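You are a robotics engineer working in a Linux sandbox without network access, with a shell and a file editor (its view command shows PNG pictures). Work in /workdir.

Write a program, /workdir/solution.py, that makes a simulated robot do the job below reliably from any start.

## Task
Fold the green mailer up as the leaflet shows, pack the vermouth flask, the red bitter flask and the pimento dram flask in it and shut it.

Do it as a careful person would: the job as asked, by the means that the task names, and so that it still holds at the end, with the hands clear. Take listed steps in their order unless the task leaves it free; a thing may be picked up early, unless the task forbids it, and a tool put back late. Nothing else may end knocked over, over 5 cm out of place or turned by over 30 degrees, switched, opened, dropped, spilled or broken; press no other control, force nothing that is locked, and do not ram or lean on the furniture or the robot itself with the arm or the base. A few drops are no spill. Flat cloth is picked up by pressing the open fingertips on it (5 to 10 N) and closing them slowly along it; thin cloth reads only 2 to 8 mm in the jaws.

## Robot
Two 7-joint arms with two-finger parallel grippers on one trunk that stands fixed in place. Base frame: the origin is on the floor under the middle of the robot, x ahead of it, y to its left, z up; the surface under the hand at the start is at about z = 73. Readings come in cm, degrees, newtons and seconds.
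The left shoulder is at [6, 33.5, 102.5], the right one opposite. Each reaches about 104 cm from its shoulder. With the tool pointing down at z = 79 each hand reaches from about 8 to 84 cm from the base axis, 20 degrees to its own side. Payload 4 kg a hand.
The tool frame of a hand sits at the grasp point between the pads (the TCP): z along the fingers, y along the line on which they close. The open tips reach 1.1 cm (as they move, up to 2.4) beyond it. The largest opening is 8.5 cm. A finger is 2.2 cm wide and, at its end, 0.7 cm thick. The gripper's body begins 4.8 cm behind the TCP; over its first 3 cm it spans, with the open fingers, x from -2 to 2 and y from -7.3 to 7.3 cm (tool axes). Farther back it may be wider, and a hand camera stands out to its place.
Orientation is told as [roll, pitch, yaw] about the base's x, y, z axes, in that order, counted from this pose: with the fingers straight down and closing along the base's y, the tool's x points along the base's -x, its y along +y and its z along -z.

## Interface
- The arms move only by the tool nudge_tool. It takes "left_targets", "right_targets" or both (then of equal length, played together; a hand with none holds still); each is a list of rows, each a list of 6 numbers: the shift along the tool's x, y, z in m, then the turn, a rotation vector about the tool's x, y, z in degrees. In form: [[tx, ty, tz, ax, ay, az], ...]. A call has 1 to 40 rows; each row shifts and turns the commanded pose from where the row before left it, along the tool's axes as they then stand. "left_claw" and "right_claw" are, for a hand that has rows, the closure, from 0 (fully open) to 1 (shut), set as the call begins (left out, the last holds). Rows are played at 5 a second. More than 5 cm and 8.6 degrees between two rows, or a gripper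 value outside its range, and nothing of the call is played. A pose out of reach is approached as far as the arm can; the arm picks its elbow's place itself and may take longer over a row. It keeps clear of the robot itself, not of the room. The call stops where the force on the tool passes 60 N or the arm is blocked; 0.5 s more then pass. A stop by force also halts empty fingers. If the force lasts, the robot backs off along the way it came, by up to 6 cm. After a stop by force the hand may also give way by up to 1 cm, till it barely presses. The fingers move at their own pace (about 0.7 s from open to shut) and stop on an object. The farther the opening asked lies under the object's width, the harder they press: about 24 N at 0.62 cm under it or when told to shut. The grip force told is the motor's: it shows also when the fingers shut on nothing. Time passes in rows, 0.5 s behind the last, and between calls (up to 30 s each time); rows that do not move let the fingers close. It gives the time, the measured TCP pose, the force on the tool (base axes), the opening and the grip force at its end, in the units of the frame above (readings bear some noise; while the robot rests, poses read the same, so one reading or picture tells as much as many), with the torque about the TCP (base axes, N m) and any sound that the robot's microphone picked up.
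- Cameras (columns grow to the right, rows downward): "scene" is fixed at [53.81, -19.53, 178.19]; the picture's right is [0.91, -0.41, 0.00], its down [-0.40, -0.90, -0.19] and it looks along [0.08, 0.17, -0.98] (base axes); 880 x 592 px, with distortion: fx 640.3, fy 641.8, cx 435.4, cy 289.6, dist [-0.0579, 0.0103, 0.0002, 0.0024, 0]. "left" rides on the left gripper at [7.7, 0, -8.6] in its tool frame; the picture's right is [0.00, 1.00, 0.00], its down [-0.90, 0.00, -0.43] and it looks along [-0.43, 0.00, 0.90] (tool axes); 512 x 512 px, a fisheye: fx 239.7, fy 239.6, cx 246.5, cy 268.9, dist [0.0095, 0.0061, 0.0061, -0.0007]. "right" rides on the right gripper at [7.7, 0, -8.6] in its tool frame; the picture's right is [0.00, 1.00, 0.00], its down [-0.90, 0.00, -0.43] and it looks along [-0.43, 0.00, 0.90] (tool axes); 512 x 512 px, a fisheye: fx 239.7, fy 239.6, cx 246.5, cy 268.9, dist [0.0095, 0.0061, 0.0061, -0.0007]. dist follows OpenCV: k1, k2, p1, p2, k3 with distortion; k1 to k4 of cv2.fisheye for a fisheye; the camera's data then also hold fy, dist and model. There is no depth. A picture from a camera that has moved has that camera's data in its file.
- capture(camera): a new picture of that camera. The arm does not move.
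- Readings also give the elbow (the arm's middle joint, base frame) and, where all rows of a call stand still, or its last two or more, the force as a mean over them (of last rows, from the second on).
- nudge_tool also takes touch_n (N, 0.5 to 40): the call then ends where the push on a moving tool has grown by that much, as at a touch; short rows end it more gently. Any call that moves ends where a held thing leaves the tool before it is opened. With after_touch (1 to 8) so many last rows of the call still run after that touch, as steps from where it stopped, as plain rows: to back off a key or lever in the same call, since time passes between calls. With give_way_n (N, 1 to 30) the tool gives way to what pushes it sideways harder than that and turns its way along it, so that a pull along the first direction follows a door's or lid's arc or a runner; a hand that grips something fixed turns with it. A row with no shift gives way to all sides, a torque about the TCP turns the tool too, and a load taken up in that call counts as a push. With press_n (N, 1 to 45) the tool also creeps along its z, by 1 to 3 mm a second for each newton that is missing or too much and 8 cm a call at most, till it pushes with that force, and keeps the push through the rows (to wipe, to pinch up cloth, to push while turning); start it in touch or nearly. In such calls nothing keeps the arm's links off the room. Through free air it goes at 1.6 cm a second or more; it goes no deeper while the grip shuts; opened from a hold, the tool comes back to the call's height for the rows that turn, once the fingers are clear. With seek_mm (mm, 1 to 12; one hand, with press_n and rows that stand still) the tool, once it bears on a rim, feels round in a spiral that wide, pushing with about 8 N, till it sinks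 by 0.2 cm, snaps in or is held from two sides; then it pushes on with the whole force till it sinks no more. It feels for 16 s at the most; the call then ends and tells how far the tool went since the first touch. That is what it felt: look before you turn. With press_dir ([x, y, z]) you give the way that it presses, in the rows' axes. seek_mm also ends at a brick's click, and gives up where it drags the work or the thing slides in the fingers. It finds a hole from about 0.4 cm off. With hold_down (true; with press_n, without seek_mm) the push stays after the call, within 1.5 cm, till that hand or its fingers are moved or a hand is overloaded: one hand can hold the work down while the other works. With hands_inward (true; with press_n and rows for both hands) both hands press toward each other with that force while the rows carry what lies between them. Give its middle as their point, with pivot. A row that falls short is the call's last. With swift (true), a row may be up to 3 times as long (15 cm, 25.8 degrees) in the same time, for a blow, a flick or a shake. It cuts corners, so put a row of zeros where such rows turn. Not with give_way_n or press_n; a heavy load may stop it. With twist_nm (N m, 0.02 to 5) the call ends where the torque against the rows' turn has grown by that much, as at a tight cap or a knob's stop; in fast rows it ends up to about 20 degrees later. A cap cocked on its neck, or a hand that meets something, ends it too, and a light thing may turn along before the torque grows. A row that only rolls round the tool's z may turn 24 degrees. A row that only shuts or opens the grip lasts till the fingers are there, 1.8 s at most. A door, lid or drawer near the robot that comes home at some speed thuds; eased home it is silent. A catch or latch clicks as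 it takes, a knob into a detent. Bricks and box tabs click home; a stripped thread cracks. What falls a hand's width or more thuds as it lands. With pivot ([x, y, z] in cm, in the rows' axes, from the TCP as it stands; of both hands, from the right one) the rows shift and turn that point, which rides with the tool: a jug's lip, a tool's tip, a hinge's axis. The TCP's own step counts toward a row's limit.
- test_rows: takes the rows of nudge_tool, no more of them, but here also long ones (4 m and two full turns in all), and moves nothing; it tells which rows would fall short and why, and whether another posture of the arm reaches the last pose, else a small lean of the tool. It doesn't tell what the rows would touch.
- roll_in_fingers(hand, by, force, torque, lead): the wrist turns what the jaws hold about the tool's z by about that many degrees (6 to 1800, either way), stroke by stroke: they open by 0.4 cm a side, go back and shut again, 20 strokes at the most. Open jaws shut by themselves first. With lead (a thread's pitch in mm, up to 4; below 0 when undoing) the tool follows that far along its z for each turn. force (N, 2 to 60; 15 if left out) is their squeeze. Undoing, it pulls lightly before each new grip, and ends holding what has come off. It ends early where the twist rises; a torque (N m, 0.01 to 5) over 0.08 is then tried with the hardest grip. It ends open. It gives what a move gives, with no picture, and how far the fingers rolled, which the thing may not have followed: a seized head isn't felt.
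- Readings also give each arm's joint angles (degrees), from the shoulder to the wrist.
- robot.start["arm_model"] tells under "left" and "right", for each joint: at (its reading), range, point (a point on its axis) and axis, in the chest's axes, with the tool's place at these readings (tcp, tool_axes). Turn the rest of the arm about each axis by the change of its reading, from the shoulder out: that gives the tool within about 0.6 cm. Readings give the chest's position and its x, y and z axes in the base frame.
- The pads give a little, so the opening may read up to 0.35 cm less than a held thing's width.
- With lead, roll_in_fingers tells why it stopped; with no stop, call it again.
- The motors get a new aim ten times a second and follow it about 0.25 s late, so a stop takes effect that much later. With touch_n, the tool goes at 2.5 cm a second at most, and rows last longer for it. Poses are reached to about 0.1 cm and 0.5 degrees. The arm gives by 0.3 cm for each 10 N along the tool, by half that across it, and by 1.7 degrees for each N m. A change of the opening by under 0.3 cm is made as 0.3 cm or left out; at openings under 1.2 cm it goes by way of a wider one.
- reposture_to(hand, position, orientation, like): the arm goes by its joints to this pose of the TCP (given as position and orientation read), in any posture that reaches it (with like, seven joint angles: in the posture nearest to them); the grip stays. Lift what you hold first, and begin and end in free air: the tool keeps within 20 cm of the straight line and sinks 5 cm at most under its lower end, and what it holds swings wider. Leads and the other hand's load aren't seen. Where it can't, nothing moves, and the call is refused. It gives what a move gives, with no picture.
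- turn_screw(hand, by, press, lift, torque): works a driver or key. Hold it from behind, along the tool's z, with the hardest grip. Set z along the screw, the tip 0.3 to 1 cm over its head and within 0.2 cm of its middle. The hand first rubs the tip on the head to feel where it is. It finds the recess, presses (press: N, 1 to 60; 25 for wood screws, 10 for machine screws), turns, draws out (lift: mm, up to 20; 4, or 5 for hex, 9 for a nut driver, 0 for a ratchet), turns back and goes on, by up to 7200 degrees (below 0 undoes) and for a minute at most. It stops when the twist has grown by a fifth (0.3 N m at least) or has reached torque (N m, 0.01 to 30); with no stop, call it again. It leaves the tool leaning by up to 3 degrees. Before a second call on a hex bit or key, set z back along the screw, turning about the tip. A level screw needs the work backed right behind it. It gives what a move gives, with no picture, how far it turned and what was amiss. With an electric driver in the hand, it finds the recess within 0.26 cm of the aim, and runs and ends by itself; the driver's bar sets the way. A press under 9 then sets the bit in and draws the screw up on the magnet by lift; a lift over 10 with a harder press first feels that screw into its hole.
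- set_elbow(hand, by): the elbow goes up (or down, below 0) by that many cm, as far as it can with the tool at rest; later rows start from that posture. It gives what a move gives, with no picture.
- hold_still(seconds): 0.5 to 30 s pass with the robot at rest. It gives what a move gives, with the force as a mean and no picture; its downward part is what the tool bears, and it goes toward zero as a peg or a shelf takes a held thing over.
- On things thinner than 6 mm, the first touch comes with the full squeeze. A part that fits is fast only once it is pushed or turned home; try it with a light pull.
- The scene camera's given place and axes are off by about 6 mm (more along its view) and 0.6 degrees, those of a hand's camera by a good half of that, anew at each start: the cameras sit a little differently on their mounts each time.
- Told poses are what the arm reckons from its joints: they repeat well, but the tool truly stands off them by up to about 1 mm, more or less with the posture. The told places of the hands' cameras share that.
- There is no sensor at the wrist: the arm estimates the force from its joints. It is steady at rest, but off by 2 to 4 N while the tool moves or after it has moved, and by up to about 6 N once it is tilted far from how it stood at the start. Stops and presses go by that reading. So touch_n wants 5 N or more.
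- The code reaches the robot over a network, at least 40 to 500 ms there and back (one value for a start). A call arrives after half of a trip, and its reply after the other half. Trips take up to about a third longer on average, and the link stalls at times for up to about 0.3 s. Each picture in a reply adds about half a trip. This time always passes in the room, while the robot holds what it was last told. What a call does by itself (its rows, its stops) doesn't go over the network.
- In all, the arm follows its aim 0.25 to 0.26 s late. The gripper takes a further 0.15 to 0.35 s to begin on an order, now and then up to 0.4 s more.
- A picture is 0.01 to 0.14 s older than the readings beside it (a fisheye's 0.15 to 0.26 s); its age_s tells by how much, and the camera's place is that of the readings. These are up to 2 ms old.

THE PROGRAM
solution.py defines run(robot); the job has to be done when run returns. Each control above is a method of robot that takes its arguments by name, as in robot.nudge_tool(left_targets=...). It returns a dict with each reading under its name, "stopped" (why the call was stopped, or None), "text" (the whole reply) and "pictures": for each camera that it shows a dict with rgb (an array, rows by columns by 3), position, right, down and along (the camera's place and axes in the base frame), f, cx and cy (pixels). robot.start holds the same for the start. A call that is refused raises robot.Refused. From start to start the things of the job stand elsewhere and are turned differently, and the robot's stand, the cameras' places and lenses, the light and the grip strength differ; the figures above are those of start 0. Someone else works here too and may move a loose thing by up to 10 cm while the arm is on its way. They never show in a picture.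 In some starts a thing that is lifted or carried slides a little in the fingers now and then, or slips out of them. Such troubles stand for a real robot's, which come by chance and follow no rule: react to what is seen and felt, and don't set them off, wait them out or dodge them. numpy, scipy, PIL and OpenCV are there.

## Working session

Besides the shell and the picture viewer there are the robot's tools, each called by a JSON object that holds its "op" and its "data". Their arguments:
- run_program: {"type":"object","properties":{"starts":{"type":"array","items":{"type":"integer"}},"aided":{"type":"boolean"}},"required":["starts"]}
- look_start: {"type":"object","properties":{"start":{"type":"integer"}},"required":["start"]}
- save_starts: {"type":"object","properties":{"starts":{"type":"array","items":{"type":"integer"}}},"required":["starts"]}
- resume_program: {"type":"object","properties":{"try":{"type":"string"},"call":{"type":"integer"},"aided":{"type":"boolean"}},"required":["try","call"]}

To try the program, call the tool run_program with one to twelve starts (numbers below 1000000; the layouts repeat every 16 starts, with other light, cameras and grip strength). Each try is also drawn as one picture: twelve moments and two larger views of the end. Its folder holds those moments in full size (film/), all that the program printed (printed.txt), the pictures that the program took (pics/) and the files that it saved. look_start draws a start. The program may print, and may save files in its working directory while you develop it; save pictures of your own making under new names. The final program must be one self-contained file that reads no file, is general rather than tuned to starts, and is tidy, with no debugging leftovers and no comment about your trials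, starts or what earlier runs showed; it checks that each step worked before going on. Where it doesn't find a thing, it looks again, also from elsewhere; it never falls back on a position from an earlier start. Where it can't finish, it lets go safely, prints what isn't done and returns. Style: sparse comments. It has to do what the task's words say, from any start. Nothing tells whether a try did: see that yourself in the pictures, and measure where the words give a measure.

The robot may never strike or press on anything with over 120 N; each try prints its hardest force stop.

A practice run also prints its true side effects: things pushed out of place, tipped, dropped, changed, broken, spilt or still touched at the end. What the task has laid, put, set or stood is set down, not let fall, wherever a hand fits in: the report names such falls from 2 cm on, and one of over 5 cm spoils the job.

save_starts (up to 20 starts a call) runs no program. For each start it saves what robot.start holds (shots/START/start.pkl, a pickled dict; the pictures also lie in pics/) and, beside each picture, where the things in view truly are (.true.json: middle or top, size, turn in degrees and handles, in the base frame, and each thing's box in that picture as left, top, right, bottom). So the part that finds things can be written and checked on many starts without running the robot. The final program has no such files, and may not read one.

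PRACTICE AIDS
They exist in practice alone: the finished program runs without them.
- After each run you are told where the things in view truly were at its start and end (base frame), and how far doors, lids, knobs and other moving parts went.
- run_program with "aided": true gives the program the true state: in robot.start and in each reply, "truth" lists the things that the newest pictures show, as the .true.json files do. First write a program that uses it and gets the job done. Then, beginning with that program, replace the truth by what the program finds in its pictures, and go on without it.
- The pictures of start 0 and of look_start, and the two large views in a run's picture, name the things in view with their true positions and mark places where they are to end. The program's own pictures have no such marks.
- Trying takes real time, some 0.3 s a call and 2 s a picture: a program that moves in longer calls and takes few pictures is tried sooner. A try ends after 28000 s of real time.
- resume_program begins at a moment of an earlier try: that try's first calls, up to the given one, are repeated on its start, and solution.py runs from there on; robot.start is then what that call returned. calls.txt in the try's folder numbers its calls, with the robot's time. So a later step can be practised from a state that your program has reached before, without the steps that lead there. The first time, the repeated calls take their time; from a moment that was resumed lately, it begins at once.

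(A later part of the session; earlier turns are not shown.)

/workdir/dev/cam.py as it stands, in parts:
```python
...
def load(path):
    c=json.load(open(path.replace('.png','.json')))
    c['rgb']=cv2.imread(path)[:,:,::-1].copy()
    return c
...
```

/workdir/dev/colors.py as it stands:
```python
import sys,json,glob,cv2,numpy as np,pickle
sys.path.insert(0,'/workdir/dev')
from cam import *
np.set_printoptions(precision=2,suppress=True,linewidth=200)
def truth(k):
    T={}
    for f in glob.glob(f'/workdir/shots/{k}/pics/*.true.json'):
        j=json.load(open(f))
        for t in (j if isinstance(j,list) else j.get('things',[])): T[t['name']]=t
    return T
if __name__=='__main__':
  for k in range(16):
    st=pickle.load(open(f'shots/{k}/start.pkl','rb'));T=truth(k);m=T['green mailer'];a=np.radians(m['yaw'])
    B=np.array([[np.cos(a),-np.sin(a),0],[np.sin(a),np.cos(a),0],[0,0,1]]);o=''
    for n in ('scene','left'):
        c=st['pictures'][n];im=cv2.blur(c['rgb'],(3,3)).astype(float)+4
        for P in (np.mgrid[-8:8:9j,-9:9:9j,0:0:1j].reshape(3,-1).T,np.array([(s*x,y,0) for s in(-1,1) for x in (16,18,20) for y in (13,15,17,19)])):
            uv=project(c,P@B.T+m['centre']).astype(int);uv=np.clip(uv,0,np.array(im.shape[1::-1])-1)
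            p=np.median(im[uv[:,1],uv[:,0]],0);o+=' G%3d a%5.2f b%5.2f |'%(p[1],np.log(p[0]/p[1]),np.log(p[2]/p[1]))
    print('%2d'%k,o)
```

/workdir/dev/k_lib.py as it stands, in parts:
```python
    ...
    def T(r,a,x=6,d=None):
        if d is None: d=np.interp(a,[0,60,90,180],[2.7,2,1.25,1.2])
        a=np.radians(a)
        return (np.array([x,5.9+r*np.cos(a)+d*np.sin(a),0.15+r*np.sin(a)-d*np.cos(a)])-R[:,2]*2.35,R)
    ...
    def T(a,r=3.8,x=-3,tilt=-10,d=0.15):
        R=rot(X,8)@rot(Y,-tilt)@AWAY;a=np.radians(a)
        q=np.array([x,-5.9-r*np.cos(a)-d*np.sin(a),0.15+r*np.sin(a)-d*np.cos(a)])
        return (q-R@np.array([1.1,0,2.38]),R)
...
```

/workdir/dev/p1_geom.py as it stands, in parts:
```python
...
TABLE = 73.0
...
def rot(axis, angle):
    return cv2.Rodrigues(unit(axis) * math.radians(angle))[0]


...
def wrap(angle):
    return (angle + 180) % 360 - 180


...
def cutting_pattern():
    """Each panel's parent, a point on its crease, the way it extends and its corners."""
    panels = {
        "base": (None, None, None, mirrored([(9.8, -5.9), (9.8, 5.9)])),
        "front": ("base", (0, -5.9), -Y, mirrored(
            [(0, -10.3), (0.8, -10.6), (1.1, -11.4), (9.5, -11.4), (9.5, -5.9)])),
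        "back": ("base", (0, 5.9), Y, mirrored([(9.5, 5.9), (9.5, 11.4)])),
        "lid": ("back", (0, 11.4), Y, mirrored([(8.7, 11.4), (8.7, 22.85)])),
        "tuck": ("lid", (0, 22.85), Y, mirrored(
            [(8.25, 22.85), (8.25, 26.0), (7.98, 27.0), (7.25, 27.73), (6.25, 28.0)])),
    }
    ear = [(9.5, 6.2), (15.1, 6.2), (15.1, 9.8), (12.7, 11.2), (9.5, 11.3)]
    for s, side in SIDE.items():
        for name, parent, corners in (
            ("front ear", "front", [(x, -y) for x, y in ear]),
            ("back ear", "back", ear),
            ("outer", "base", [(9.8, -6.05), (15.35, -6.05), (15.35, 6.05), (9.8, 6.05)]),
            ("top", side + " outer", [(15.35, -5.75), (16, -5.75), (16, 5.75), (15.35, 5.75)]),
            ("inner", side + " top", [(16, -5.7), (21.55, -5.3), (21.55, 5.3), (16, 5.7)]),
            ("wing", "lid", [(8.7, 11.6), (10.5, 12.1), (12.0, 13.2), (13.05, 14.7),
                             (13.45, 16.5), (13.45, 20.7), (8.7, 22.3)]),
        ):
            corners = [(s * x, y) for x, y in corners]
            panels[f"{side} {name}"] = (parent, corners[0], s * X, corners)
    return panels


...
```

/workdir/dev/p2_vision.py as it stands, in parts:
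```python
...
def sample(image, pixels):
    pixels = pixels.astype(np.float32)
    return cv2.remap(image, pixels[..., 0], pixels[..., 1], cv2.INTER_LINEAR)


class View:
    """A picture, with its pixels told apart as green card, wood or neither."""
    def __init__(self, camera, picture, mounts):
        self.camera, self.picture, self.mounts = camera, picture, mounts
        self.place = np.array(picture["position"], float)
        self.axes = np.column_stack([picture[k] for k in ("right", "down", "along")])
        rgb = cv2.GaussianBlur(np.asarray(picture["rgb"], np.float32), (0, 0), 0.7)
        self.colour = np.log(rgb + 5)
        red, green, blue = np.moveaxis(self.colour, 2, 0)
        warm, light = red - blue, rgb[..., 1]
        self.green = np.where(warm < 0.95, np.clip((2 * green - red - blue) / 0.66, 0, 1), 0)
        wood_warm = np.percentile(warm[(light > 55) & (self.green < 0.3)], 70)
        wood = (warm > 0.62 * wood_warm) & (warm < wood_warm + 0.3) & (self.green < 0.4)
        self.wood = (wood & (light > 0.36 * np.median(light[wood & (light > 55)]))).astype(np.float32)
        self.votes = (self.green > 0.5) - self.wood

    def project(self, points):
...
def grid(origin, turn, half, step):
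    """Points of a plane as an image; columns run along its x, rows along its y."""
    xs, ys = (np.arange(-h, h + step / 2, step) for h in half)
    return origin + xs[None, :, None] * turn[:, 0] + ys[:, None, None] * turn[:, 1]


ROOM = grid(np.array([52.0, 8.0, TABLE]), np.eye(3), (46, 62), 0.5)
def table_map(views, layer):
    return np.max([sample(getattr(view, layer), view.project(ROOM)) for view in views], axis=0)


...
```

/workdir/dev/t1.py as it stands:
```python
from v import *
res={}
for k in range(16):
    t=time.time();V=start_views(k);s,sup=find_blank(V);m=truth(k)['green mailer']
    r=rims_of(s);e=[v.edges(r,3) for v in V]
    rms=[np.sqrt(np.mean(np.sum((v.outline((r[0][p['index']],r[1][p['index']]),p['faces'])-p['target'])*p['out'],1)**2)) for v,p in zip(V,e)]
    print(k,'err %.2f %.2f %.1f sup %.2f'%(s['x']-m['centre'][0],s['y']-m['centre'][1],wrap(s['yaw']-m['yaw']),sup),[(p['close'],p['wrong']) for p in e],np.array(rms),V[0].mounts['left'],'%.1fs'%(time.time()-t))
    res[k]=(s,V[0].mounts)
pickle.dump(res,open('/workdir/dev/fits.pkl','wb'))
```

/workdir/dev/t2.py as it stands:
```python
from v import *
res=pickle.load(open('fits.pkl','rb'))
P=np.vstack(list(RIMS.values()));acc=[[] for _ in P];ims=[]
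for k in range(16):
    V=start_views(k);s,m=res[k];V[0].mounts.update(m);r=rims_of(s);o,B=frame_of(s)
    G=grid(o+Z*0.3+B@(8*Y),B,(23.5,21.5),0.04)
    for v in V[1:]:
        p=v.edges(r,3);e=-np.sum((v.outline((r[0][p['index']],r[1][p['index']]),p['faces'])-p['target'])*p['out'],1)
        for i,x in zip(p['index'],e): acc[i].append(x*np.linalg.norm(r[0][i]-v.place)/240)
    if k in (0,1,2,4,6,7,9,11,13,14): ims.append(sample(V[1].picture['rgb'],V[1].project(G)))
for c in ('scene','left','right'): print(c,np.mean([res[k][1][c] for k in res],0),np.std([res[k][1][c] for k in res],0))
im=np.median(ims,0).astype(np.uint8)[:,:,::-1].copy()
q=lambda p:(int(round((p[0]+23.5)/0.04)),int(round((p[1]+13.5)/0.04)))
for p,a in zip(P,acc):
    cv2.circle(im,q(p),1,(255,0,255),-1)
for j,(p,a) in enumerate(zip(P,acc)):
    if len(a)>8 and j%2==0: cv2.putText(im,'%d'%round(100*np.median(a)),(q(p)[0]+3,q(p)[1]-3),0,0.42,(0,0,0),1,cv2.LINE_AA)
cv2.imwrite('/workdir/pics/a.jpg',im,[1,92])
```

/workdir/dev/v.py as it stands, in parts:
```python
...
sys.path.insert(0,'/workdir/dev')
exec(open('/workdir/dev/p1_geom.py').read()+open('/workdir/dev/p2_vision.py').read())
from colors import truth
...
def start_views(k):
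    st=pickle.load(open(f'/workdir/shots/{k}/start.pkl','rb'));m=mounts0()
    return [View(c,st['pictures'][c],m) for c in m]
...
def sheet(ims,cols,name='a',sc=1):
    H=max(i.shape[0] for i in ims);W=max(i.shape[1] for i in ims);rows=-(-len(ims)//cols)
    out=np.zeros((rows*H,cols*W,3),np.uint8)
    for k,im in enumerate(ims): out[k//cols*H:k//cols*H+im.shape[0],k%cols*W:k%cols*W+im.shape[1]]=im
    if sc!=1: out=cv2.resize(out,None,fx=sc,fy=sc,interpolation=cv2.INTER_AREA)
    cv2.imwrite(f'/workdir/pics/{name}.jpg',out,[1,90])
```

```bash
cd /workdir/dev && python3 - <<'E'
p='p1_geom.py';s=open(p).read()
s=s.replace("[(8.25, 22.85), (8.25, 26.0), (7.98, 27.0), (7.25, 27.73), (6.25, 28.0)]","[(8.15, 22.85), (8.15, 25.8), (7.85, 26.7), (7.2, 27.35), (6.2, 27.65)]")
s=s.replace("[(9.5, 6.2), (15.1, 6.2), (15.1, 9.8), (12.7, 11.2), (9.5, 11.3)]","[(9.5, 6.25), (14.95, 6.25), (14.95, 9.55), (12.6, 10.95), (9.5, 11.15)]")
s=s.replace("[(9.8, -6.05), (15.35, -6.05), (15.35, 6.05), (9.8, 6.05)]","[(9.8, -6), (15.35, -6), (15.35, 6), (9.8, 6)]")
s=s.replace("[(15.35, -5.75), (16, -5.75), (16, 5.75), (15.35, 5.75)]","[(15.35, -5.6), (16, -5.6), (16, 5.6), (15.35, 5.6)]")
s=s.replace("[(16, -5.7), (21.55, -5.3), (21.55, 5.3), (16, 5.7)]","[(16, -5.55), (21.35, -5.25), (21.35, 5.25), (16, 5.55)]")
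s=s.replace("""[(8.7, 11.6), (10.5, 12.1), (12.0, 13.2), (13.05, 14.7),
                             (13.45, 16.5), (13.45, 20.7), (8.7, 22.3)]""","""[(8.7, 11.65), (9.8, 12.05), (10.8, 12.85), (11.7, 13.85),
                             (13.2, 16.4), (13.25, 20.55), (8.7, 22.15)]""")
s=s.replace("(0, -10.3), (0.8, -10.6), (1.1, -11.4), (9.5, -11.4)","(0, -10.2), (0.8, -10.55), (1.15, -11.35), (9.5, -11.35)")
open(p,'w').write(s)
E
python3 t1.py | cut -c1-150 && python3 t2.py && cat > t4.py <<'E'
from v import *
res=pickle.load(open('fits.pkl','rb'));out=[]
for n in ('vermouth flask','red bitter flask','pimento dram flask'):
    ims=[]
    for k in range(16):
        V=start_views(k);V[0].mounts.update(res[k][1]);t=truth(k)[n];v=V[2];c=np.array(t['centre'])
        if np.linalg.norm(c[:2]-v.place[:2])>16: continue
        G=grid(c+Z*1.1,rot(Z,t['yaw']),(3.5,5.5),0.05);ims.append(sample(v.picture['rgb'],v.project(G)))
    out+=ims[:6]+[np.zeros_like(ims[0])]*(6-len(ims[:6]))
for im in out:
    for y in range(10,221,20): cv2.line(im,(0,y),(5,y),(0,255,255),1)
    for x in range(10,141,20): cv2.line(im,(x,0),(x,5),(0,255,255),1)
sheet([i[:,:,::-1] for i in out],9)
E
python3 t4.py
```

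```text
0 err -0.02 -0.25 -0.4 sup 0.99 [(217, 0), (225, 0), (225, 0)] [0.33 0.3  0.27] [ 0.09  0.08 -0.13  0.02 -0.05  0.08] 1.1s
1 err -0.27 -0.17 0.3 sup 0.98 [(230, 0), (224, 0), (175, 0)] [0.3  0.26 0.28] [ 0.26  0.17 -0.39 -0.02  0.03 -0.07] 1.0s
2 err 0.06 0.21 -0.1 sup 0.98 [(180, 0), (175, 0), (192, 0)] [0.28 0.25 0.29] [ 0.06  0.29 -0.18 -0.18  0.16 -0.04] 1.0s
3 err 0.18 -0.00 0.4 sup 0.98 [(218, 0), (188, 0), (176, 0)] [0.35 0.34 0.33] [ 0.09  0.02  0.11  0.36 -0.1  -0.02] 1.0s
4 err 0.18 -0.04 0.1 sup 0.99 [(206, 0), (244, 0), (223, 0)] [0.29 0.33 0.26] [ 0.39  0.37  0.53 -0.18  0.05 -0.24] 1.0s
5 err -0.16 0.22 0.3 sup 0.96 [(172, 5), (188, 6), (131, 2)] [0.31 0.38 0.31] [ 0.16  0.04 -0.3   0.12  0.16 -0.11] 1.0s
6 err 0.07 0.14 -0.4 sup 0.98 [(204, 0), (184, 0), (199, 0)] [0.32 0.32 0.26] [ 0.14  0.32 -0.02  0.2  -0.22  0.06] 1.0s
7 err -0.18 0.20 0.4 sup 0.99 [(230, 0), (241, 0), (225, 0)] [0.33 0.33 0.3 ] [ 0.09  0.12 -0.67  0.45 -0.3  -0.11] 1.0s
8 err 0.05 -0.14 0.1 sup 0.96 [(177, 4), (187, 2), (208, 5)] [0.3  0.28 0.24] [ 0.01  0.11  0.36 -0.06  0.38 -0.06] 1.0s
9 err -0.55 -0.36 0.1 sup 0.98 [(231, 0), (228, 1), (186, 1)] [0.3  0.29 0.3 ] [ 0.01 -0.04 -0.04  0.19  0.09 -0.06] 1.0s
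10 err -0.01 -0.08 -0.6 sup 0.97 [(210, 2), (206, 6), (216, 3)] [0.36 0.32 0.28] [ 0.04  0.37 -0.35  0.11 -0.09 -0.02] 1.0s
11 err 0.04 -0.15 0.2 sup 0.99 [(229, 0), (225, 0), (211, 0)] [0.32 0.29 0.31] [ 0.19  0.3  -0.45 -0.26  0.1  -0.19] 1.0s
12 err -0.25 0.13 0.4 sup 0.97 [(210, 2), (223, 1), (152, 2)] [0.38 0.27 0.32] [ 0.35 -0.11 -0.03  0.05  0.21 -0.12] 1.0s
13 err -0.14 0.38 0.3 sup 0.99 [(227, 0), (228, 0), (234, 0)] [0.27 0.27 0.27] [ 0.    0.34 -0.34 -0.13 -0.1   0.13] 1.0s
14 err -0.28 -0.27 -0.4 sup 0.98 [(225, 0), (229, 1), (176, 0)] [0.31 0.29 0.3 ] [-0.09 -0.16  0.22  0.51  0.28 -0.09] 1.0s
15 err -0.22 0.39 -0.3 sup 0.98 [(178, 0), (200, 2), (144, 0)] [0.38 0.33 0.3 ] [ 0.05  0.36  0.25 -0.18 -0.17 -0.15] 1.0s
scene [ 0.06 -0.05 -0.17 -0.   -0.11  0.13] [0.13 0.22 0.29 0.37 0.24 0.14]
left [ 0.12  0.16 -0.09  0.06  0.03 -0.06] [0.13 0.17 0.31 0.23 0.18 0.09]
right [-0.04  0.01 -0.37 -0.03  0.12 -0.04] [0.17 0.17 0.28 0.15 0.17 0.15]
```

View /workdir/pics/a.jpg

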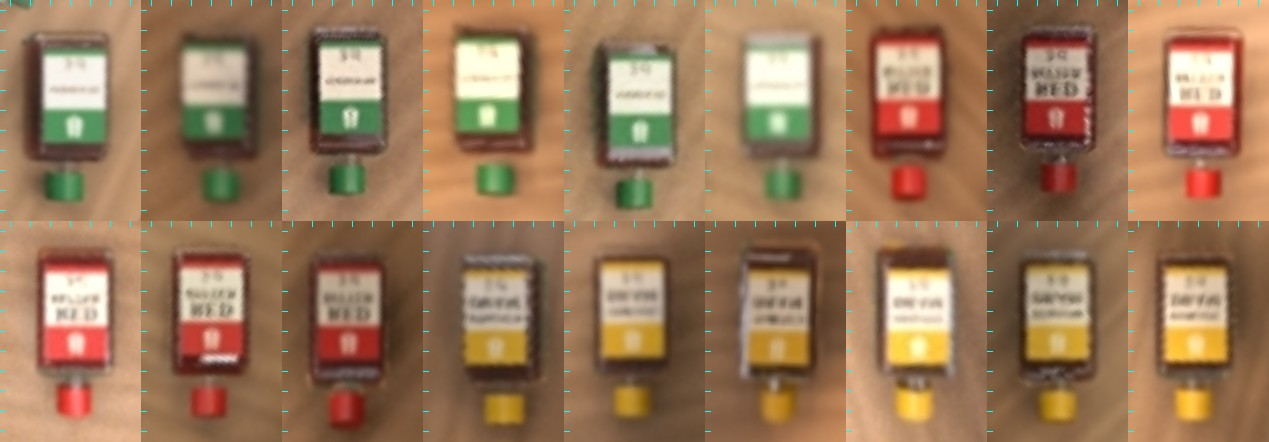

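```bash
cd /workdir/dev && cat >> p2_vision.py <<'E'
FLASKS = {"vermouth": (60, 125, 70), "red bitter": (180, 38, 32), "pimento dram": (200, 155, 50)}
FLASK_TOP = 2.2
BODY = -1.15


def flask_pattern(heading, step):
    """Where a lying flask shows glass, paper and its own colour; its cap points to heading."""
    plane = grid(np.zeros(3), np.eye(3), (step * round(4.8 / step),) * 2, step) @ rot(Z, heading)
    along, across = plane[..., 0], np.abs(plane[..., 1])

    def patch(half, low, high):
        return (across <= half) & (along >= low) & (along <= high)

    paper = patch(1.5, -3.2, -0.55)
    colour = (patch(1.5, -3.55, 1.25) & ~paper) | patch(0.8, 2.8, 4.15)
    return patch(1.9, -4.1, 1.85) & ~paper & ~colour, paper, colour


def match_flasks(view, plane, headings, kinds):
    """Best (score, middle, heading) for each kind of flask whose top lies in this plane."""
    step = np.linalg.norm(plane[0, 1] - plane[0, 0])
    image = sample(view.colour, view.project(plane))
    power = np.sum(image**2, axis=2)
    best = {kind: (0.0, None, 0.0) for kind in kinds}
    for heading in headings:
        parts = np.array(flask_pattern(heading, step), np.float32)
        areas = parts.sum((1, 2))
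        sums = np.array([cv2.filter2D(image, -1, part) for part in parts])
        spread = cv2.filter2D(power, -1, parts.sum(0)) - np.sum(sums.sum(0) ** 2, axis=2) / areas.sum()
        for kind in kinds:
            look = np.log(np.array([(75, 45, 38), (190, 180, 155), FLASKS[kind]], np.float32) + 5)
            look -= areas @ look / areas.sum()
            contrast = float(areas @ np.sum(look**2, axis=1))
            shared = np.einsum("pijc,pc->ij", sums, look)
            score = shared / np.sqrt(contrast * np.maximum(spread, 0.45 * contrast))
            at = np.unravel_index(score.argmax(), score.shape)
            if score[at] > best[kind][0]:
                best[kind] = (float(score[at]), plane[at] - FLASK_TOP * Z, float(heading))
    return best


def focus_flask(view, kind, found, reach=1.5):
    """Sharpens a rough find."""
    _, middle, heading = found
    plane = grid(middle + FLASK_TOP * Z, np.eye(3), (5 + reach,) * 2, 0.125)
    return match_flasks(view, plane, heading + np.arange(-15, 16, 2.5), [kind])[kind]


def find_flasks(views, kinds):
    plane = grid(np.array([50.0, 0.0, TABLE + FLASK_TOP]), np.eye(3), (36, 52), 0.4)
    best = {}
    for view in views:
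        for kind, found in match_flasks(view, plane, range(0, 360, 15), kinds).items():
            found = focus_flask(view, kind, found)
            if found[0] > best.get(kind, (0.7,))[0]:
                best[kind] = found
    return best


def open_table(views):
    """Where the table is seen bare or under the blank, without holes of a flask's size."""
    seen = sum(np.maximum(sample(view.wood, view.project(ROOM)), 0) > 0.6 for view in views)
    green = cv2.morphologyEx((table_map(views, "green") > 0.4).astype(np.uint8), cv2.MORPH_OPEN,
                             np.ones((21, 21), np.uint8))
    bare = cv2.morphologyEx((seen > 0).astype(np.uint8), cv2.MORPH_OPEN, np.ones((5, 5), np.uint8))
    return cv2.morphologyEx(bare | green, cv2.MORPH_CLOSE, np.ones((17, 17), np.uint8)), seen


E
cat > t4.py <<'E'
from v import *
res=pickle.load(open('fits.pkl','rb'));out=[]
for k in range(16):
    V=start_views(k);V[0].mounts.update(res[k][1]);T=truth(k);t0=time.time()
    plane = grid(np.array([50.0, 0.0, TABLE + FLASK_TOP]), np.eye(3), (36, 52), 0.4);o=''
    for v in V:
        for kind,f in match_flasks(v,plane,range(0,360,15),FLASKS).items():
            g=focus_flask(v,kind,f);t=T[kind+' flask'];e=np.linalg.norm((g[1]-t['centre'])[:2])
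            o+=' %.2f/%.2f %4.1f %4.0f'%(f[0],g[0],e,wrap(g[2]-t['yaw']-90))+('X' if e>2 else ' ')
        o+='|'
    print('%2d'%k,o,'%.0fs'%(time.time()-t0))
    free,seen=open_table(V)
    im=np.dstack([free*90,seen*60,seen*60]).astype(np.uint8)
    out.append(cv2.copyMakeBorder(im.transpose(1,0,2)[::-1,::-1],2,2,2,2,0,value=(0,0,255)))
sheet(out,4)
E
python3 t4.py
```

```text
 0  0.72/0.73  2.3  -91X 0.78/0.77 15.1  -56X 0.81/0.86  0.3    2 | 0.71/0.70  0.4   -6  0.73/0.73  0.5   -1  0.71/0.75  0.5    2 | 0.78/0.78  0.2   -6  0.83/0.83  0.4   -1  0.79/0.81  0.3    2 | 4s
 1  0.81/0.85  0.5    0  0.79/0.79  0.4   -2  0.71/0.72  0.5   -5 | 0.80/0.86  0.6   -2  0.78/0.79  0.5   -2  0.81/0.81  0.5   -2 | 0.80/0.83  0.5   -2  0.67/0.67 13.8   58X 0.78/0.77  0.5    0 | 4s
 2  0.73/0.73 15.1  161X 0.80/0.81  0.0    0  0.79/0.86  0.3    2 | 0.76/0.79  0.4   -4  0.84/0.84  0.2   -2  0.78/0.81  0.3    2 | 0.80/0.83  0.3   -2  0.72/0.73  0.2   -2  0.77/0.81  0.3    2 | 4s
 3  0.70/0.68 16.7   90X 0.77/0.79  0.0   -1  0.68/0.78  0.3   -0 | 0.69/0.64 38.8   -0X 0.64/0.62 32.3  -21X 0.59/0.57  0.6   17 | 0.81/0.83  0.1   -0  0.74/0.79  0.1   -1  0.77/0.81  0.3   -0 | 4s
 4  0.78/0.83  0.3    0  0.77/0.81  0.4    1  0.71/0.76 16.5   12X| 0.67/0.64 42.1   42X 0.65/0.65 52.0   38X 0.71/0.79  0.5   -0 | 0.78/0.84  0.3    0  0.76/0.81  0.4    1  0.71/0.72 16.1  -86X| 4s
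 5  0.67/0.71 19.4  -49X 0.74/0.77  0.5    0  0.64/0.64 11.7   59X| 0.79/0.79  0.2    1  0.76/0.76  0.2   -2  0.77/0.81  0.3    2 | 0.80/0.81  0.6   -2  0.79/0.81  0.4    0  0.78/0.81  0.4    2 | 4s
 6  0.86/0.85  0.3   -2  0.77/0.81  0.2    2  0.82/0.84  0.3   -2 | 0.87/0.84  0.4   -2  0.72/0.70 17.5 -102X 0.80/0.81  0.4   -2 | 0.79/0.78  0.3   -2  0.75/0.79  0.0    0  0.79/0.82  0.2    0 | 4s
 7  0.78/0.86  0.2   -0  0.80/0.80  0.4    2  0.81/0.84  0.4    2 | 0.77/0.78  0.1    2  0.71/0.72  0.4    5  0.80/0.80  0.2   -0 | 0.77/0.85  0.2   -0  0.84/0.83  0.4    5  0.83/0.85  0.4   -0 | 4s
 8  0.80/0.88  0.1   -1  0.79/0.80  0.5    0  0.76/0.84  0.1   -1 | 0.73/0.80  0.2   -1  0.77/0.79  0.8    2  0.72/0.79  0.2   -4 | 0.79/0.85  0.1    4  0.70/0.70 25.3  -68X 0.70/0.77  0.1   -1 | 4s
 9  0.83/0.87  0.8   -3  0.79/0.81  0.4    1  0.75/0.79  0.5    1 | 0.79/0.82  0.9   -0  0.75/0.75  0.6    1  0.72/0.77  0.6    4 | 0.76/0.79  0.8   -0  0.77/0.80  0.4   -2  0.78/0.81  0.5    1 | 4s
10  0.79/0.77  2.5   90X 0.81/0.82  0.2    0  0.87/0.86  0.1    2 | 0.79/0.83  0.3    0  0.78/0.78  0.2    3  0.82/0.81  0.1    2 | 0.74/0.77  0.2    5  0.79/0.78  0.3    0  0.83/0.80  0.1    2 | 4s
11  0.80/0.85  0.3    2  0.78/0.79  0.2    0  0.72/0.77  0.1    2 | 0.78/0.80  0.3    2  0.73/0.75  0.4   -2  0.70/0.73 21.2  162X| 0.73/0.77  0.2    2  0.75/0.78  0.3    0  0.68/0.71 18.0   67X| 4s
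12  0.83/0.86  0.2    0  0.74/0.79  0.4    1  0.76/0.83  0.3   -2 | 0.78/0.82  0.2   -2  0.77/0.74 13.6 -136X 0.78/0.81  0.3   -2 | 0.73/0.71 16.2  -60X 0.75/0.79  0.6    1  0.76/0.85  0.2    0 | 4s
13  0.78/0.82  0.1    0  0.78/0.76 10.0 -162X 0.86/0.82  0.5    2 | 0.74/0.76  3.5  178X 0.76/0.73  9.8 -152X 0.82/0.82  0.4   -2 | 0.73/0.77  0.3   -2  0.77/0.81  0.5    0  0.83/0.80  0.5    2 | 4s
14  0.78/0.81  0.5    6  0.77/0.81  0.6    0  0.79/0.84  0.5    2 | 0.76/0.77  0.5    3  0.74/0.78  0.6    0  0.75/0.82  0.6    0 | 0.76/0.78  0.4    0  0.70/0.68 40.4  150X 0.72/0.82  0.5    0 | 4s
15  0.81/0.85  0.6   -4  0.77/0.82  0.8   -2  0.76/0.87  0.6    0 | 0.83/0.83  0.4    1  0.79/0.79  0.7   -2  0.74/0.80  0.4    0 | 0.80/0.82  0.4   -2  0.82/0.82  0.6    1  0.74/0.72 11.4  142X| 4s
```

View /workdir/pics/a.jpg

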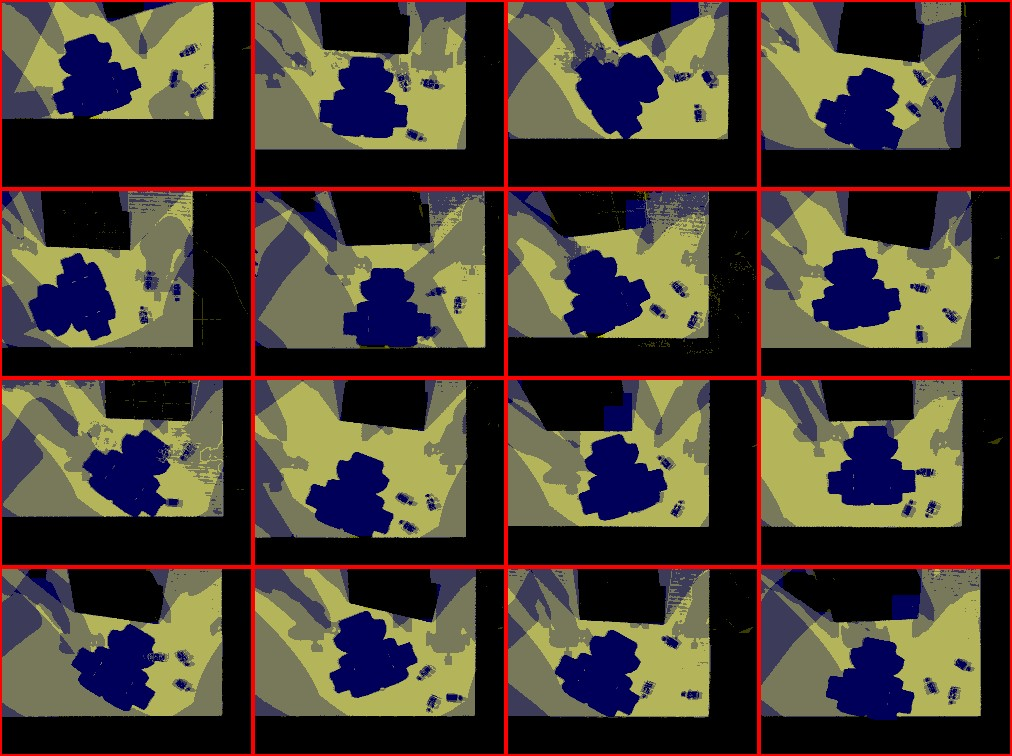

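```bash
cd /workdir/dev && cat > t5.py <<'E'
from v import *
res=pickle.load(open('fits.pkl','rb'));D={k:[] for k in FLASKS}
for k in range(16):
    V=start_views(k);V[0].mounts.update(res[k][1]);T=truth(k)
    for kind in FLASKS:
        t=T[kind+' flask']
        for v in V:
            f=focus_flask(v,kind,(0,np.array([*t['centre'][:2],73.]),t['yaw']+90),0.8)
            if f[0]<0.7 or np.linalg.norm((f[1]-t['centre'])[:2])>0.9: continue
            G=grid(f[1]+Z*2.2,rot(Z,f[2]),(5.6,3.2),0.4);c=sample(v.colour,v.project(G))
            c=np.dstack([c[...,1],c[...,0]-c[...,1],c[...,2]-c[...,1]]);D[kind].append(c-c[6:11,7:12].mean((0,1)))
np.set_printoptions(precision=1,linewidth=250)
print('along',np.arange(-5.6,5.7,0.4))
for kind in D:
    A=np.array(D[kind]);print(kind,len(A))
    for ch in range(3):
        for row in (8,10,13):
            print('Lab'[ch],'%.1f'%((row-8)*0.4),' '.join('%3d'%x for x in 10*A[:,row,:,ch].mean(0)),' sd',' '.join('%d'%x for x in 10*A[:,row,::3,ch].std(0)))
E
python3 t5.py
```

```text
along [-5.6 -5.2 -4.8 -4.4 -4.  -3.6 -3.2 -2.8 -2.4 -2.  -1.6 -1.2 -0.8 -0.4  0.   0.4  0.8  1.2  1.6  2.   2.4  2.8  3.2  3.6  4.   4.4  4.8  5.2  5.6]
vermouth 41
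L 0.0  -6  -6  -7  -8  -9  -9  -2   0   0   0   0   0   0  -3  -1   0  -2  -9 -11 -10  -8  -6  -5  -5  -6  -8  -9  -8  -8  sd 3 2 1 0 0 0 2 1 1 10
L 0.8  -6  -6  -7  -8  -9  -8  -2   0   0   0   0   0   0  -3  -5  -5  -5  -9 -11 -10  -8  -7  -7  -7  -7  -8  -8  -8  -9  sd 3 2 1 0 0 0 2 1 1 10
L 2.0  -5  -5  -5  -6  -7  -8  -8  -8  -8  -9  -9  -9  -9  -9  -9  -9  -9  -9  -8  -7  -6  -6  -6  -6  -7  -7  -8  -9  -8  sd 3 2 2 3 3 3 2 1 7 11
a 0.0   2   2   2   2   1   0  -1   0   0   0   0   0   0  -2  -2  -1  -2  -1   1   1   0  -2  -4  -4  -2   0   0   0   1  sd 0 0 0 0 0 0 1 1 1 2
a 0.8   2   2   2   2   1   0  -1   0   0   0   0   0   0  -3  -5  -5  -5  -1   1   1   0   0  -2  -2   0   0   1   1   1  sd 0 1 0 0 0 0 1 2 2 2
a 2.0   2   2   1   1   1   2   1   1   1   1   1   1   1   1   1   1   1   1   2   1   1   1   1   1   1   1   1   1   1  sd 0 1 1 1 1 1 1 1 1 2
b 0.0  -2  -1  -1  -1   0  -2  -1   0   0   0   0   0   0  -1  -1   0  -1  -2  -1  -1  -1  -2  -3  -3  -3  -2  -2  -1  -1  sd 0 1 0 0 0 0 0 1 0 1
b 0.8  -2  -2  -1  -1   0  -2   0   0   0   0   0   0   0  -2  -3  -3  -3  -2  -1  -1  -1  -2  -3  -3  -2  -2  -2  -1  -1  sd 0 0 0 0 0 0 1 0 0 0
b 2.0  -2  -2  -2  -1  -1  -1  -1  -1  -1  -1  -1  -1  -1  -1  -1  -1  -1  -1  -1  -1  -1  -2  -2  -2  -2  -2  -1  -1  -1  sd 0 0 0 0 0 0 0 0 0 0
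red bitter 44
L 0.0  -4  -5  -6  -8 -10 -12  -3   0   1   0   0  -1  -1  -5  -2  -1  -4 -13 -12 -10  -8  -8  -9  -9  -8  -8  -6  -5  -5  sd 1 3 0 0 0 1 2 2 2 2
L 0.8  -5  -5  -6  -7  -9 -11  -2   1   1   0   0  -2  -1  -6 -10 -10 -10 -14 -13 -10  -9  -9  -9  -9  -7  -6  -5  -5  -5  sd 1 3 1 0 0 1 2 3 2 2
L 2.0  -4  -5  -5  -6  -6  -7  -8  -8  -8  -8  -8  -8  -8  -8  -9  -8  -8  -8  -7  -6  -6  -6  -5  -5  -5  -4  -4  -5  -4  sd 1 2 3 3 3 3 2 3 2 2
a 0.0   1   1   2   2   4   7   3   0   0   0   0   0   1   5   3   2   4   8   5   3   3   6   8   8   7   4   2   2   1  sd 1 1 0 0 0 0 2 2 2 2
a 0.8   1   1   2   2   4   7   2   0   0   0   0   0   1   6   9  10   9   9   5   3   3   5   6   6   4   2   2   1   1  sd 1 1 0 0 0 1 2 2 2 1
a 2.0   1   1   1   2   2   2   3   2   2   2   2   2   2   2   3   3   3   2   2   1   1   1   1   1   1   1   1   1   1  sd 1 1 1 1 1 1 1 2 2 1
b 0.0  -2  -2  -1  -1   0   0   0   0   0   0   0   0   0   0   0   0   0   0   0   0   0   0   0   0   0  -1  -2  -2  -1  sd 0 0 0 0 0 0 0 0 0 0
b 0.8  -2  -1  -1  -1   0   0   0   0   0   0   0   0   0   0   0   0   0   0   0   0  -1  -1  -1  -1  -1  -1  -1  -1  -1  sd 0 0 0 0 0 0 0 0 0 0
b 2.0  -1  -1  -1  -1  -1  -1  -1  -1  -1  -1  -1  -1  -1  -1  -1  -1  -1  -1  -1  -1  -1  -1  -1  -1  -1  -1  -1  -1  -1  sd 0 0 0 0 0 0 0 0 0 0
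pimento dram 44
L 0.0  -5  -5  -6  -7  -8  -7   0   0   0   0   0   0   0   0   0   1   0  -5 -10  -8  -6  -2   0   0  -1  -4  -5  -5  -5  sd 1 2 0 0 0 0 2 1 1 1
L 0.8  -5  -5  -6  -7  -8  -7   0   1   1  -1   0   0   0   0   0   0   0  -5 -10  -8  -7  -5  -3  -3  -3  -4  -4  -4  -4  sd 1 2 0 0 0 1 2 2 1 1
L 2.0  -6  -5  -5  -6  -6  -7  -8  -8  -8  -8  -8  -9  -8  -9  -8  -8  -8  -8  -8  -7  -6  -6  -5  -5  -5  -4  -4  -4  -4  sd 3 1 2 2 3 3 3 2 1 1
a 0.0   2   2   2   2   2   2   0   0   0   0   0   0   0   0   0   0   0   1   2   1   1   1   1   1   1   2   2   2   2  sd 0 0 0 0 0 0 1 0 0 0
a 0.8   2   2   2   2   2   2   0   0   0   0   0   0   0   0   1   1   1   2   2   1   1   2   2   2   2   2   2   2   1  sd 0 0 0 0 0 0 1 0 0 0
a 2.0   2   2   2   1   1   2   2   2   2   2   2   2   2   2   2   2   2   2   2   2   2   2   2   2   2   2   1   1   1  sd 0 0 0 0 0 0 0 0 0 0
b 0.0  -2  -1  -1  -1  -1  -5  -2   0   0   0   0   0   0  -4  -3  -2  -4  -6  -2  -1  -2  -6  -8  -9  -7  -5  -4  -3  -3  sd 0 0 0 0 0 0 1 1 2 4
b 0.8  -2  -1  -1  -1  -1  -5  -2   0   0   0   0   0   0  -4  -9  -9  -8  -7  -2  -1  -2  -5  -7  -8  -6  -4  -3  -2  -2  sd 0 0 0 0 0 1 2 2 3 2
b 2.0  -1  -2  -1  -1  -1  -1  -1  -1  -1  -1  -1  -1  -1  -1  -2  -2  -2  -1  -1  -1  -1  -2  -2  -2  -2  -2  -1  -1  -1  sd 0 0 0 0 0 1 0 1 1 0
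```

```bash
cd /workdir/dev && python3 - <<'E'
p='p2_vision.py';s=open(p).read()
s=s.replace("""        self.colour = np.log(rgb + 5)
        red, green, blue = np.moveaxis(self.colour, 2, 0)
""","""        red, green, blue = np.moveaxis(np.log(rgb + 5), 2, 0)
        self.colour = np.dstack([0.35 * green, red - green, blue - green])
""")
s=s.replace('''FLASKS = {"vermouth": (60, 125, 70), "red bitter": (180, 38, 32), "pimento dram": (200, 155, 50)}
''','''# Glass, paper, and band with cap, as View.colour gives them relative to the paper.
FLASKS = {
    "vermouth": ((-0.35, 0.15, -0.1), (0, 0, 0), (-0.2, -0.5, -0.33)),
    "red bitter": ((-0.38, 0.38, -0.08), (0, 0, 0), (-0.35, 0.9, -0.05)),
    "pimento dram": ((-0.32, 0.2, -0.15), (0, 0, 0), (-0.05, 0.18, -0.85)),
}
''')
s=s.replace("""    paper = patch(1.5, -3.2, -0.55)
    colour = (patch(1.5, -3.55, 1.25) & ~paper) | patch(0.8, 2.8, 4.15)
    return patch(1.9, -4.1, 1.85) & ~paper & ~colour, paper, colour
""","""    colour = (patch(1.4, -0.35, 1.15) & ~patch(0.5, -0.3, 0.9)) | patch(0.7, 2.9, 4.05)
    return patch(1.95, -4.15, 1.9) & ~patch(1.6, -3.75, 1.35), patch(1.4, -3.05, -0.65), colour
""")
s=s.replace("""            look = np.log(np.array([(75, 45, 38), (190, 180, 155), FLASKS[kind]], np.float32) + 5)
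""","""            look = np.array(FLASKS[kind], np.float32)
""")
open(p,'w').write(s)
E
python3 t4.py
```

```text
 0  0.62/0.66  0.3   -4  0.78/0.69 43.1 -128X 0.87/0.93  0.3   -1 | 0.76/0.78  0.5   -4  0.83/0.87  0.3   -4  0.85/0.85  0.3   -1 | 0.87/0.90  0.4    2  0.89/0.93  0.4   -1  0.88/0.89  0.3    4 | 4s
 1  0.94/0.93  0.4    0  0.87/0.91  0.5    0  0.74/0.64 23.1  102X| 0.84/0.85  0.5   -2  0.88/0.87  0.6   -5  0.79/0.81  0.6   -5 | 0.89/0.93  0.4    3  0.79/0.84  0.3    0  0.92/0.92  0.6   -2 | 4s
 2  0.77/0.59 44.2  156X 0.92/0.91  0.1   -2  0.90/0.91  0.2   -0 | 0.84/0.84  0.3  -14  0.88/0.89  0.1    0  0.88/0.89  0.2    4 | 0.89/0.93  0.3   -2  0.91/0.87  0.2   -2  0.95/0.94  0.2   -0 | 4s
 3  0.83/0.85  0.2   -0  0.86/0.90  0.1    2  0.82/0.88  0.3   -0 | 0.72/0.60 31.1  150X 0.78/0.70 47.1  139X 0.70/0.69  0.5   -0 | 0.92/0.92  0.1    2  0.88/0.91  0.1    2  0.85/0.91  0.3   -0 | 4s
 4  0.95/0.90  0.3   -2  0.86/0.89  0.4    1  0.75/0.64 45.9   -3X| 0.74/0.61 62.8  160X 0.77/0.68 41.9 -174X 0.92/0.87  0.5    7 | 0.95/0.90  0.3   -2  0.89/0.89  0.4   -2  0.93/0.88  0.5   -3 | 4s
 5  0.78/0.79  0.4   -2  0.89/0.90  0.5    2  0.75/0.65 35.9 -111X| 0.86/0.90  0.3   -2  0.83/0.84  0.4   -5  0.89/0.91  0.4    2 | 0.82/0.90  0.6    1  0.93/0.91  0.4    0  0.89/0.91  0.5    2 | 4s
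 6  0.90/0.93  0.2   -2  0.86/0.89  0.1    0  0.86/0.92  0.4    0 | 0.86/0.88  0.2   -4  0.79/0.79  0.1   10  0.83/0.86  0.4   -5 | 0.83/0.89  0.2    1  0.87/0.91  0.0    0  0.88/0.92  0.3    0 | 4s
 7  0.93/0.95  0.2   -0  0.89/0.91  0.3    0  0.86/0.91  0.4   -0 | 0.83/0.85  0.2    4  0.86/0.87  0.3    0  0.86/0.88  0.4    2 | 0.92/0.92  0.2   -0  0.90/0.92  0.3    0  0.88/0.93  0.4   -0 | 4s
 8  0.96/0.95  0.1   -1  0.84/0.86  0.5   -2  0.89/0.91  0.2    4 | 0.95/0.92  0.2   -1  0.81/0.86  0.9    2  0.86/0.91  0.2   -1 | 0.98/0.94  0.1   -1  0.78/0.73  0.5   10  0.84/0.87  0.2    4 | 4s
 9  0.88/0.93  0.7   -0  0.86/0.90  0.4    1  0.87/0.90  0.4    1 | 0.76/0.82  0.8   -3  0.80/0.82  0.3    6  0.80/0.85  0.4    1 | 0.86/0.90  0.7    2  0.87/0.92  0.3   -2  0.81/0.86  0.5   -2 | 4s
10  0.93/0.87  0.3    0  0.88/0.92  0.2    0  0.91/0.93  0.1    0 | 0.94/0.91  0.4    0  0.81/0.85  0.2    3  0.86/0.88  0.2    0 | 0.90/0.84  0.3    0  0.89/0.91  0.5   -2  0.89/0.92  0.1    0 | 4s
11  0.89/0.93  0.2   -1  0.87/0.91  0.2    0  0.95/0.90  0.2    2 | 0.82/0.86  0.3    6  0.82/0.83  0.4   -7  0.92/0.89  0.3    2 | 0.86/0.91  0.3   -1  0.85/0.91  0.2    0  0.91/0.89  0.2    2 | 4s
12  0.86/0.93  0.2    0  0.94/0.90  0.4    1  0.88/0.90  0.3   -2 | 0.76/0.83  0.2   -2  0.93/0.89  0.1    1  0.80/0.82  0.3   -7 | 0.85/0.89  0.2    2  0.92/0.88  0.5    1  0.84/0.89  0.2    3 | 4s
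13  0.96/0.93  0.1   -2  0.84/0.91  0.4    0  0.90/0.90  0.4    0 | 0.79/0.80  0.3    3  0.81/0.84  0.5   -7  0.88/0.90  0.5   -5 | 0.94/0.91  0.2    0  0.85/0.90  0.4    0  0.92/0.93  0.4    0 | 4s
14  0.86/0.92  0.5    3  0.85/0.91  0.6    0  0.95/0.92  0.4    0 | 0.81/0.86  0.5    6  0.84/0.87  0.6   -4  0.93/0.89  0.4   -2 | 0.83/0.89  0.5    3  0.82/0.87  0.4    3  0.90/0.92  0.5    0 | 4s
15  0.90/0.94  0.6   -4  0.86/0.91  0.9   -2  0.90/0.92  0.5    0 | 0.81/0.86  0.4   -4  0.85/0.87  0.7   -4  0.87/0.88  0.4    2 | 0.91/0.94  0.3    1  0.93/0.91  0.5    1  0.84/0.90  0.5    0 | 4s
```

```bash
cd /workdir/dev && python3 - <<'E'
import pickle,numpy as np,glob
np.set_printoptions(precision=1,suppress=True,linewidth=200)
s=pickle.load(open('/workdir/shots/1/start.pkl','rb'))
print(s.keys())
for h in ('left','right'):
    m=s['arm_model'][h];print(h,[(j['at'],j['range']) for j in m['joints']] if 'joints' in m else m)
f=open(glob.glob('/workdir/runs/021*/replies.pkl')[0],'rb');n=0
while True:
    try:r=pickle.load(f)
    except EOFError:break
    n+=1
    if n in (1,6,15,40,66,73,82): print(n,r['right_position'],r['right_orientation'],r['right_joint angles'],'|',r['left_orientation'],r['left_joint angles'])
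    if r['stopped']: print(r['stopped'])
    if n==95: print(r['text'])
E
grep -h -i "stopped" /workdir/runs/*/calls.txt | sed 's/.*stopped/stopped/' | cut -c1-150 | sed 's/[0-9.]\+/N/g' | sort | uniq -c | sort -rn | head
```

```text
dict_keys(['stopped', 'text', 'time', 'left_position', 'left_orientation', 'left_ft_force', 'left_moment', 'left_gripper_width', 'left_grasp_force', 'left_joint angles', 'left_elbow', 'right_position', 'right_orientation', 'right_ft_force', 'right_moment', 'right_gripper_width', 'right_grasp_force', 'right_joint angles', 'right_elbow', 'chest position', 'chest axes', 'pictures', 'arm_model'])
left {'at': [-38.99, 27.13, -69.73, 87.16, 25.52, 83.4, 148.37], 'range': [[-175.0, 175.0], [-126.0, 126.0], [-175.0, 175.0], [2.0, 145.0], [-175.0, 175.0], [-117.0, 117.0], [-175.0, 175.0]], 'point': [[6.0, 33.0, -12.84], [5.66, 33.42, 0.0], [12.72, 39.95, 18.72], [19.9, 45.48, 37.72], [37.26, 34.13, 35.62], [46.22, 28.6, 34.42], [46.23, 28.58, 17.68]], 'axis': [[0.0, 0.0, -1.0], [-0.6292, 0.7772, 0.0], [0.3544, 0.2869, 0.89], [0.4309, 0.7946, -0.4277], [0.8464, -0.5202, -0.1136], [0.5237, 0.8519, 0.0003], [0.0013, -0.0005, -1.0]], 'slides': [False, False, False, False, False, False, False], 'tcp': [46.25, 28.57, 3.47], 'tool_axes': [[-1.0, -0.001, -0.0013], [-0.001, 1.0, -0.0005], [0.0013, -0.0005, -1.0]]}
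right {'at': [-5.58, 34.26, -42.83, 83.21, 23.76, 71.73, 140.34], 'range': [[-175.0, 175.0], [-126.0, 126.0], [-175.0, 175.0], [2.0, 145.0], [-175.0, 175.0], [-117.0, 117.0], [-175.0, 175.0]], 'point': [[6.0, -33.0, -12.84], [5.95, -33.54, 0.0], [17.67, -35.32, 17.39], [29.15, -35.97, 35.02], [44.07, -22.82, 28.76], [51.8, -16.38, 25.45], [51.81, -16.36, 8.7]], 'axis': [[0.0, 0.0, 1.0], [0.0972, 0.9953, 0.0], [-0.5602, 0.0547, -0.8265], [-0.4879, 0.7845, 0.3827], [-0.7309, -0.6069, 0.3122], [-0.6388, 0.7694, -0.0001], [-0.001, -0.0007, 1.0]], 'slides': [False, False, False, False, False, False, False], 'tcp': [51.82, -16.35, -5.5], 'tool_axes': [[-1.0, -0.0009, -0.001], [-0.0009, 1.0, 0.0007], [0.001, 0.0007, -1.0]]}
1 [27.86, 5.0, 87.37] [-0.1, 0.1, 176.2] [58.1, 29.0, -2.7, 102.9, 1.8, 48.0, -65.4] | [0.0, -0.1, 0.1] [-39.0, 27.1, -69.7, 87.2, 25.5, 83.4, 148.4]
6 [36.24, 11.34, 86.69] [0.1, 15.0, 176.4] [72.0, 37.4, 13.8, 91.3, 7.3, 46.0, -69.9] | [-0.5, 35.3, 85.9] [-23.8, 60.8, -43.4, 102.3, 3.4, 26.7, 89.5]
15 [34.31, 8.59, 86.31] [-0.4, 55.1, -93.8] [-3.3, 52.8, -49.6, 130.8, 28.7, -22.7, 35.1] | [-0.2, 59.3, 86.5] [-63.6, 78.8, -50.5, 111.7, 4.7, 39.7, 118.3]
40 [41.63, 13.2, 76.33] [0.2, 34.9, -91.0] [15.7, 56.3, -36.3, 104.5, 15.6, 4.1, 41.3] | [-55.5, -0.3, -3.8] [-74.7, 98.0, -93.4, 94.5, 43.9, 79.5, 168.0]
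66 [42.36, -6.97, 76.95] [-0.2, 0.1, -95.0] [36.2, 41.0, 1.5, 105.9, -2.3, 33.2, 51.8] | [-0.5, 35.2, 88.4] [-42.9, 62.4, -53.3, 121.7, 33.5, 19.4, 67.2]
73 [42.75, 8.03, 79.99] [27.3, 0.0, -1.2] [8.7, 51.6, -44.1, 103.8, 35.3, 19.6, 112.1] | [-0.5, 35.2, 88.4] [-42.8, 62.4, -53.3, 121.6, 33.4, 19.5, 67.2]
82 [42.5, -2.88, 82.46] [55.0, 0.0, -1.4] [-33.0, 72.7, -64.5, 121.6, 48.7, 6.0, 131.2] | [-0.2, 0.1, 88.8] [-18.7, 40.3, -44.0, 117.3, 44.2, 40.0, 37.0]
stopped in row 1 (right hand): the held thing left the tool; the commanded pose is now the measured one
time: 254.3
left_position: [43.08, 25.0, 78.23]
left_orientation: [-0.7, 0.1, 88.7]
left_ft_force: [-0.5, -1.8, 18.9]
left_still pressing with: 25
left_moment: [-0.08, 0.01, 0.09]
left_gripper_width: 4.52
left_grasp_force: 8.9
left_joint angles: [-16.1, 41.9, -40.6, 118.5, 47.5, 36.3, 33.9]
left_elbow: [32.5, 41.41, 134.1]
right_position: [42.58, 6.96, 87.47]
right_orientation: [-0.2, -0.2, -1.1]
right_ft_force: [0.9, 0.1, -0.8]
right_moment: [-0.03, 0.1, -0.07]
right_gripper_width: 2.61
right_grasp_force: 0.1
right_joint angles: [27.5, 46.3, -37.6, 79.5, 29.6, 64.3, 109.4]
right_elbow: [32.99, -19.69, 131.92]
right joints allow a turn about the tool's z of: [350.0, -80.0]
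chest position: [-0.04, -0.02, 102.48]
chest axes: [[1.0, 0.0, 0.0003], [0.0, 1.0, 0.0002], [-0.0003, -0.0002, 1.0]]
stopped in row 3 (left hand): the held thing left the tool; the commanded pose is now the measured one
```

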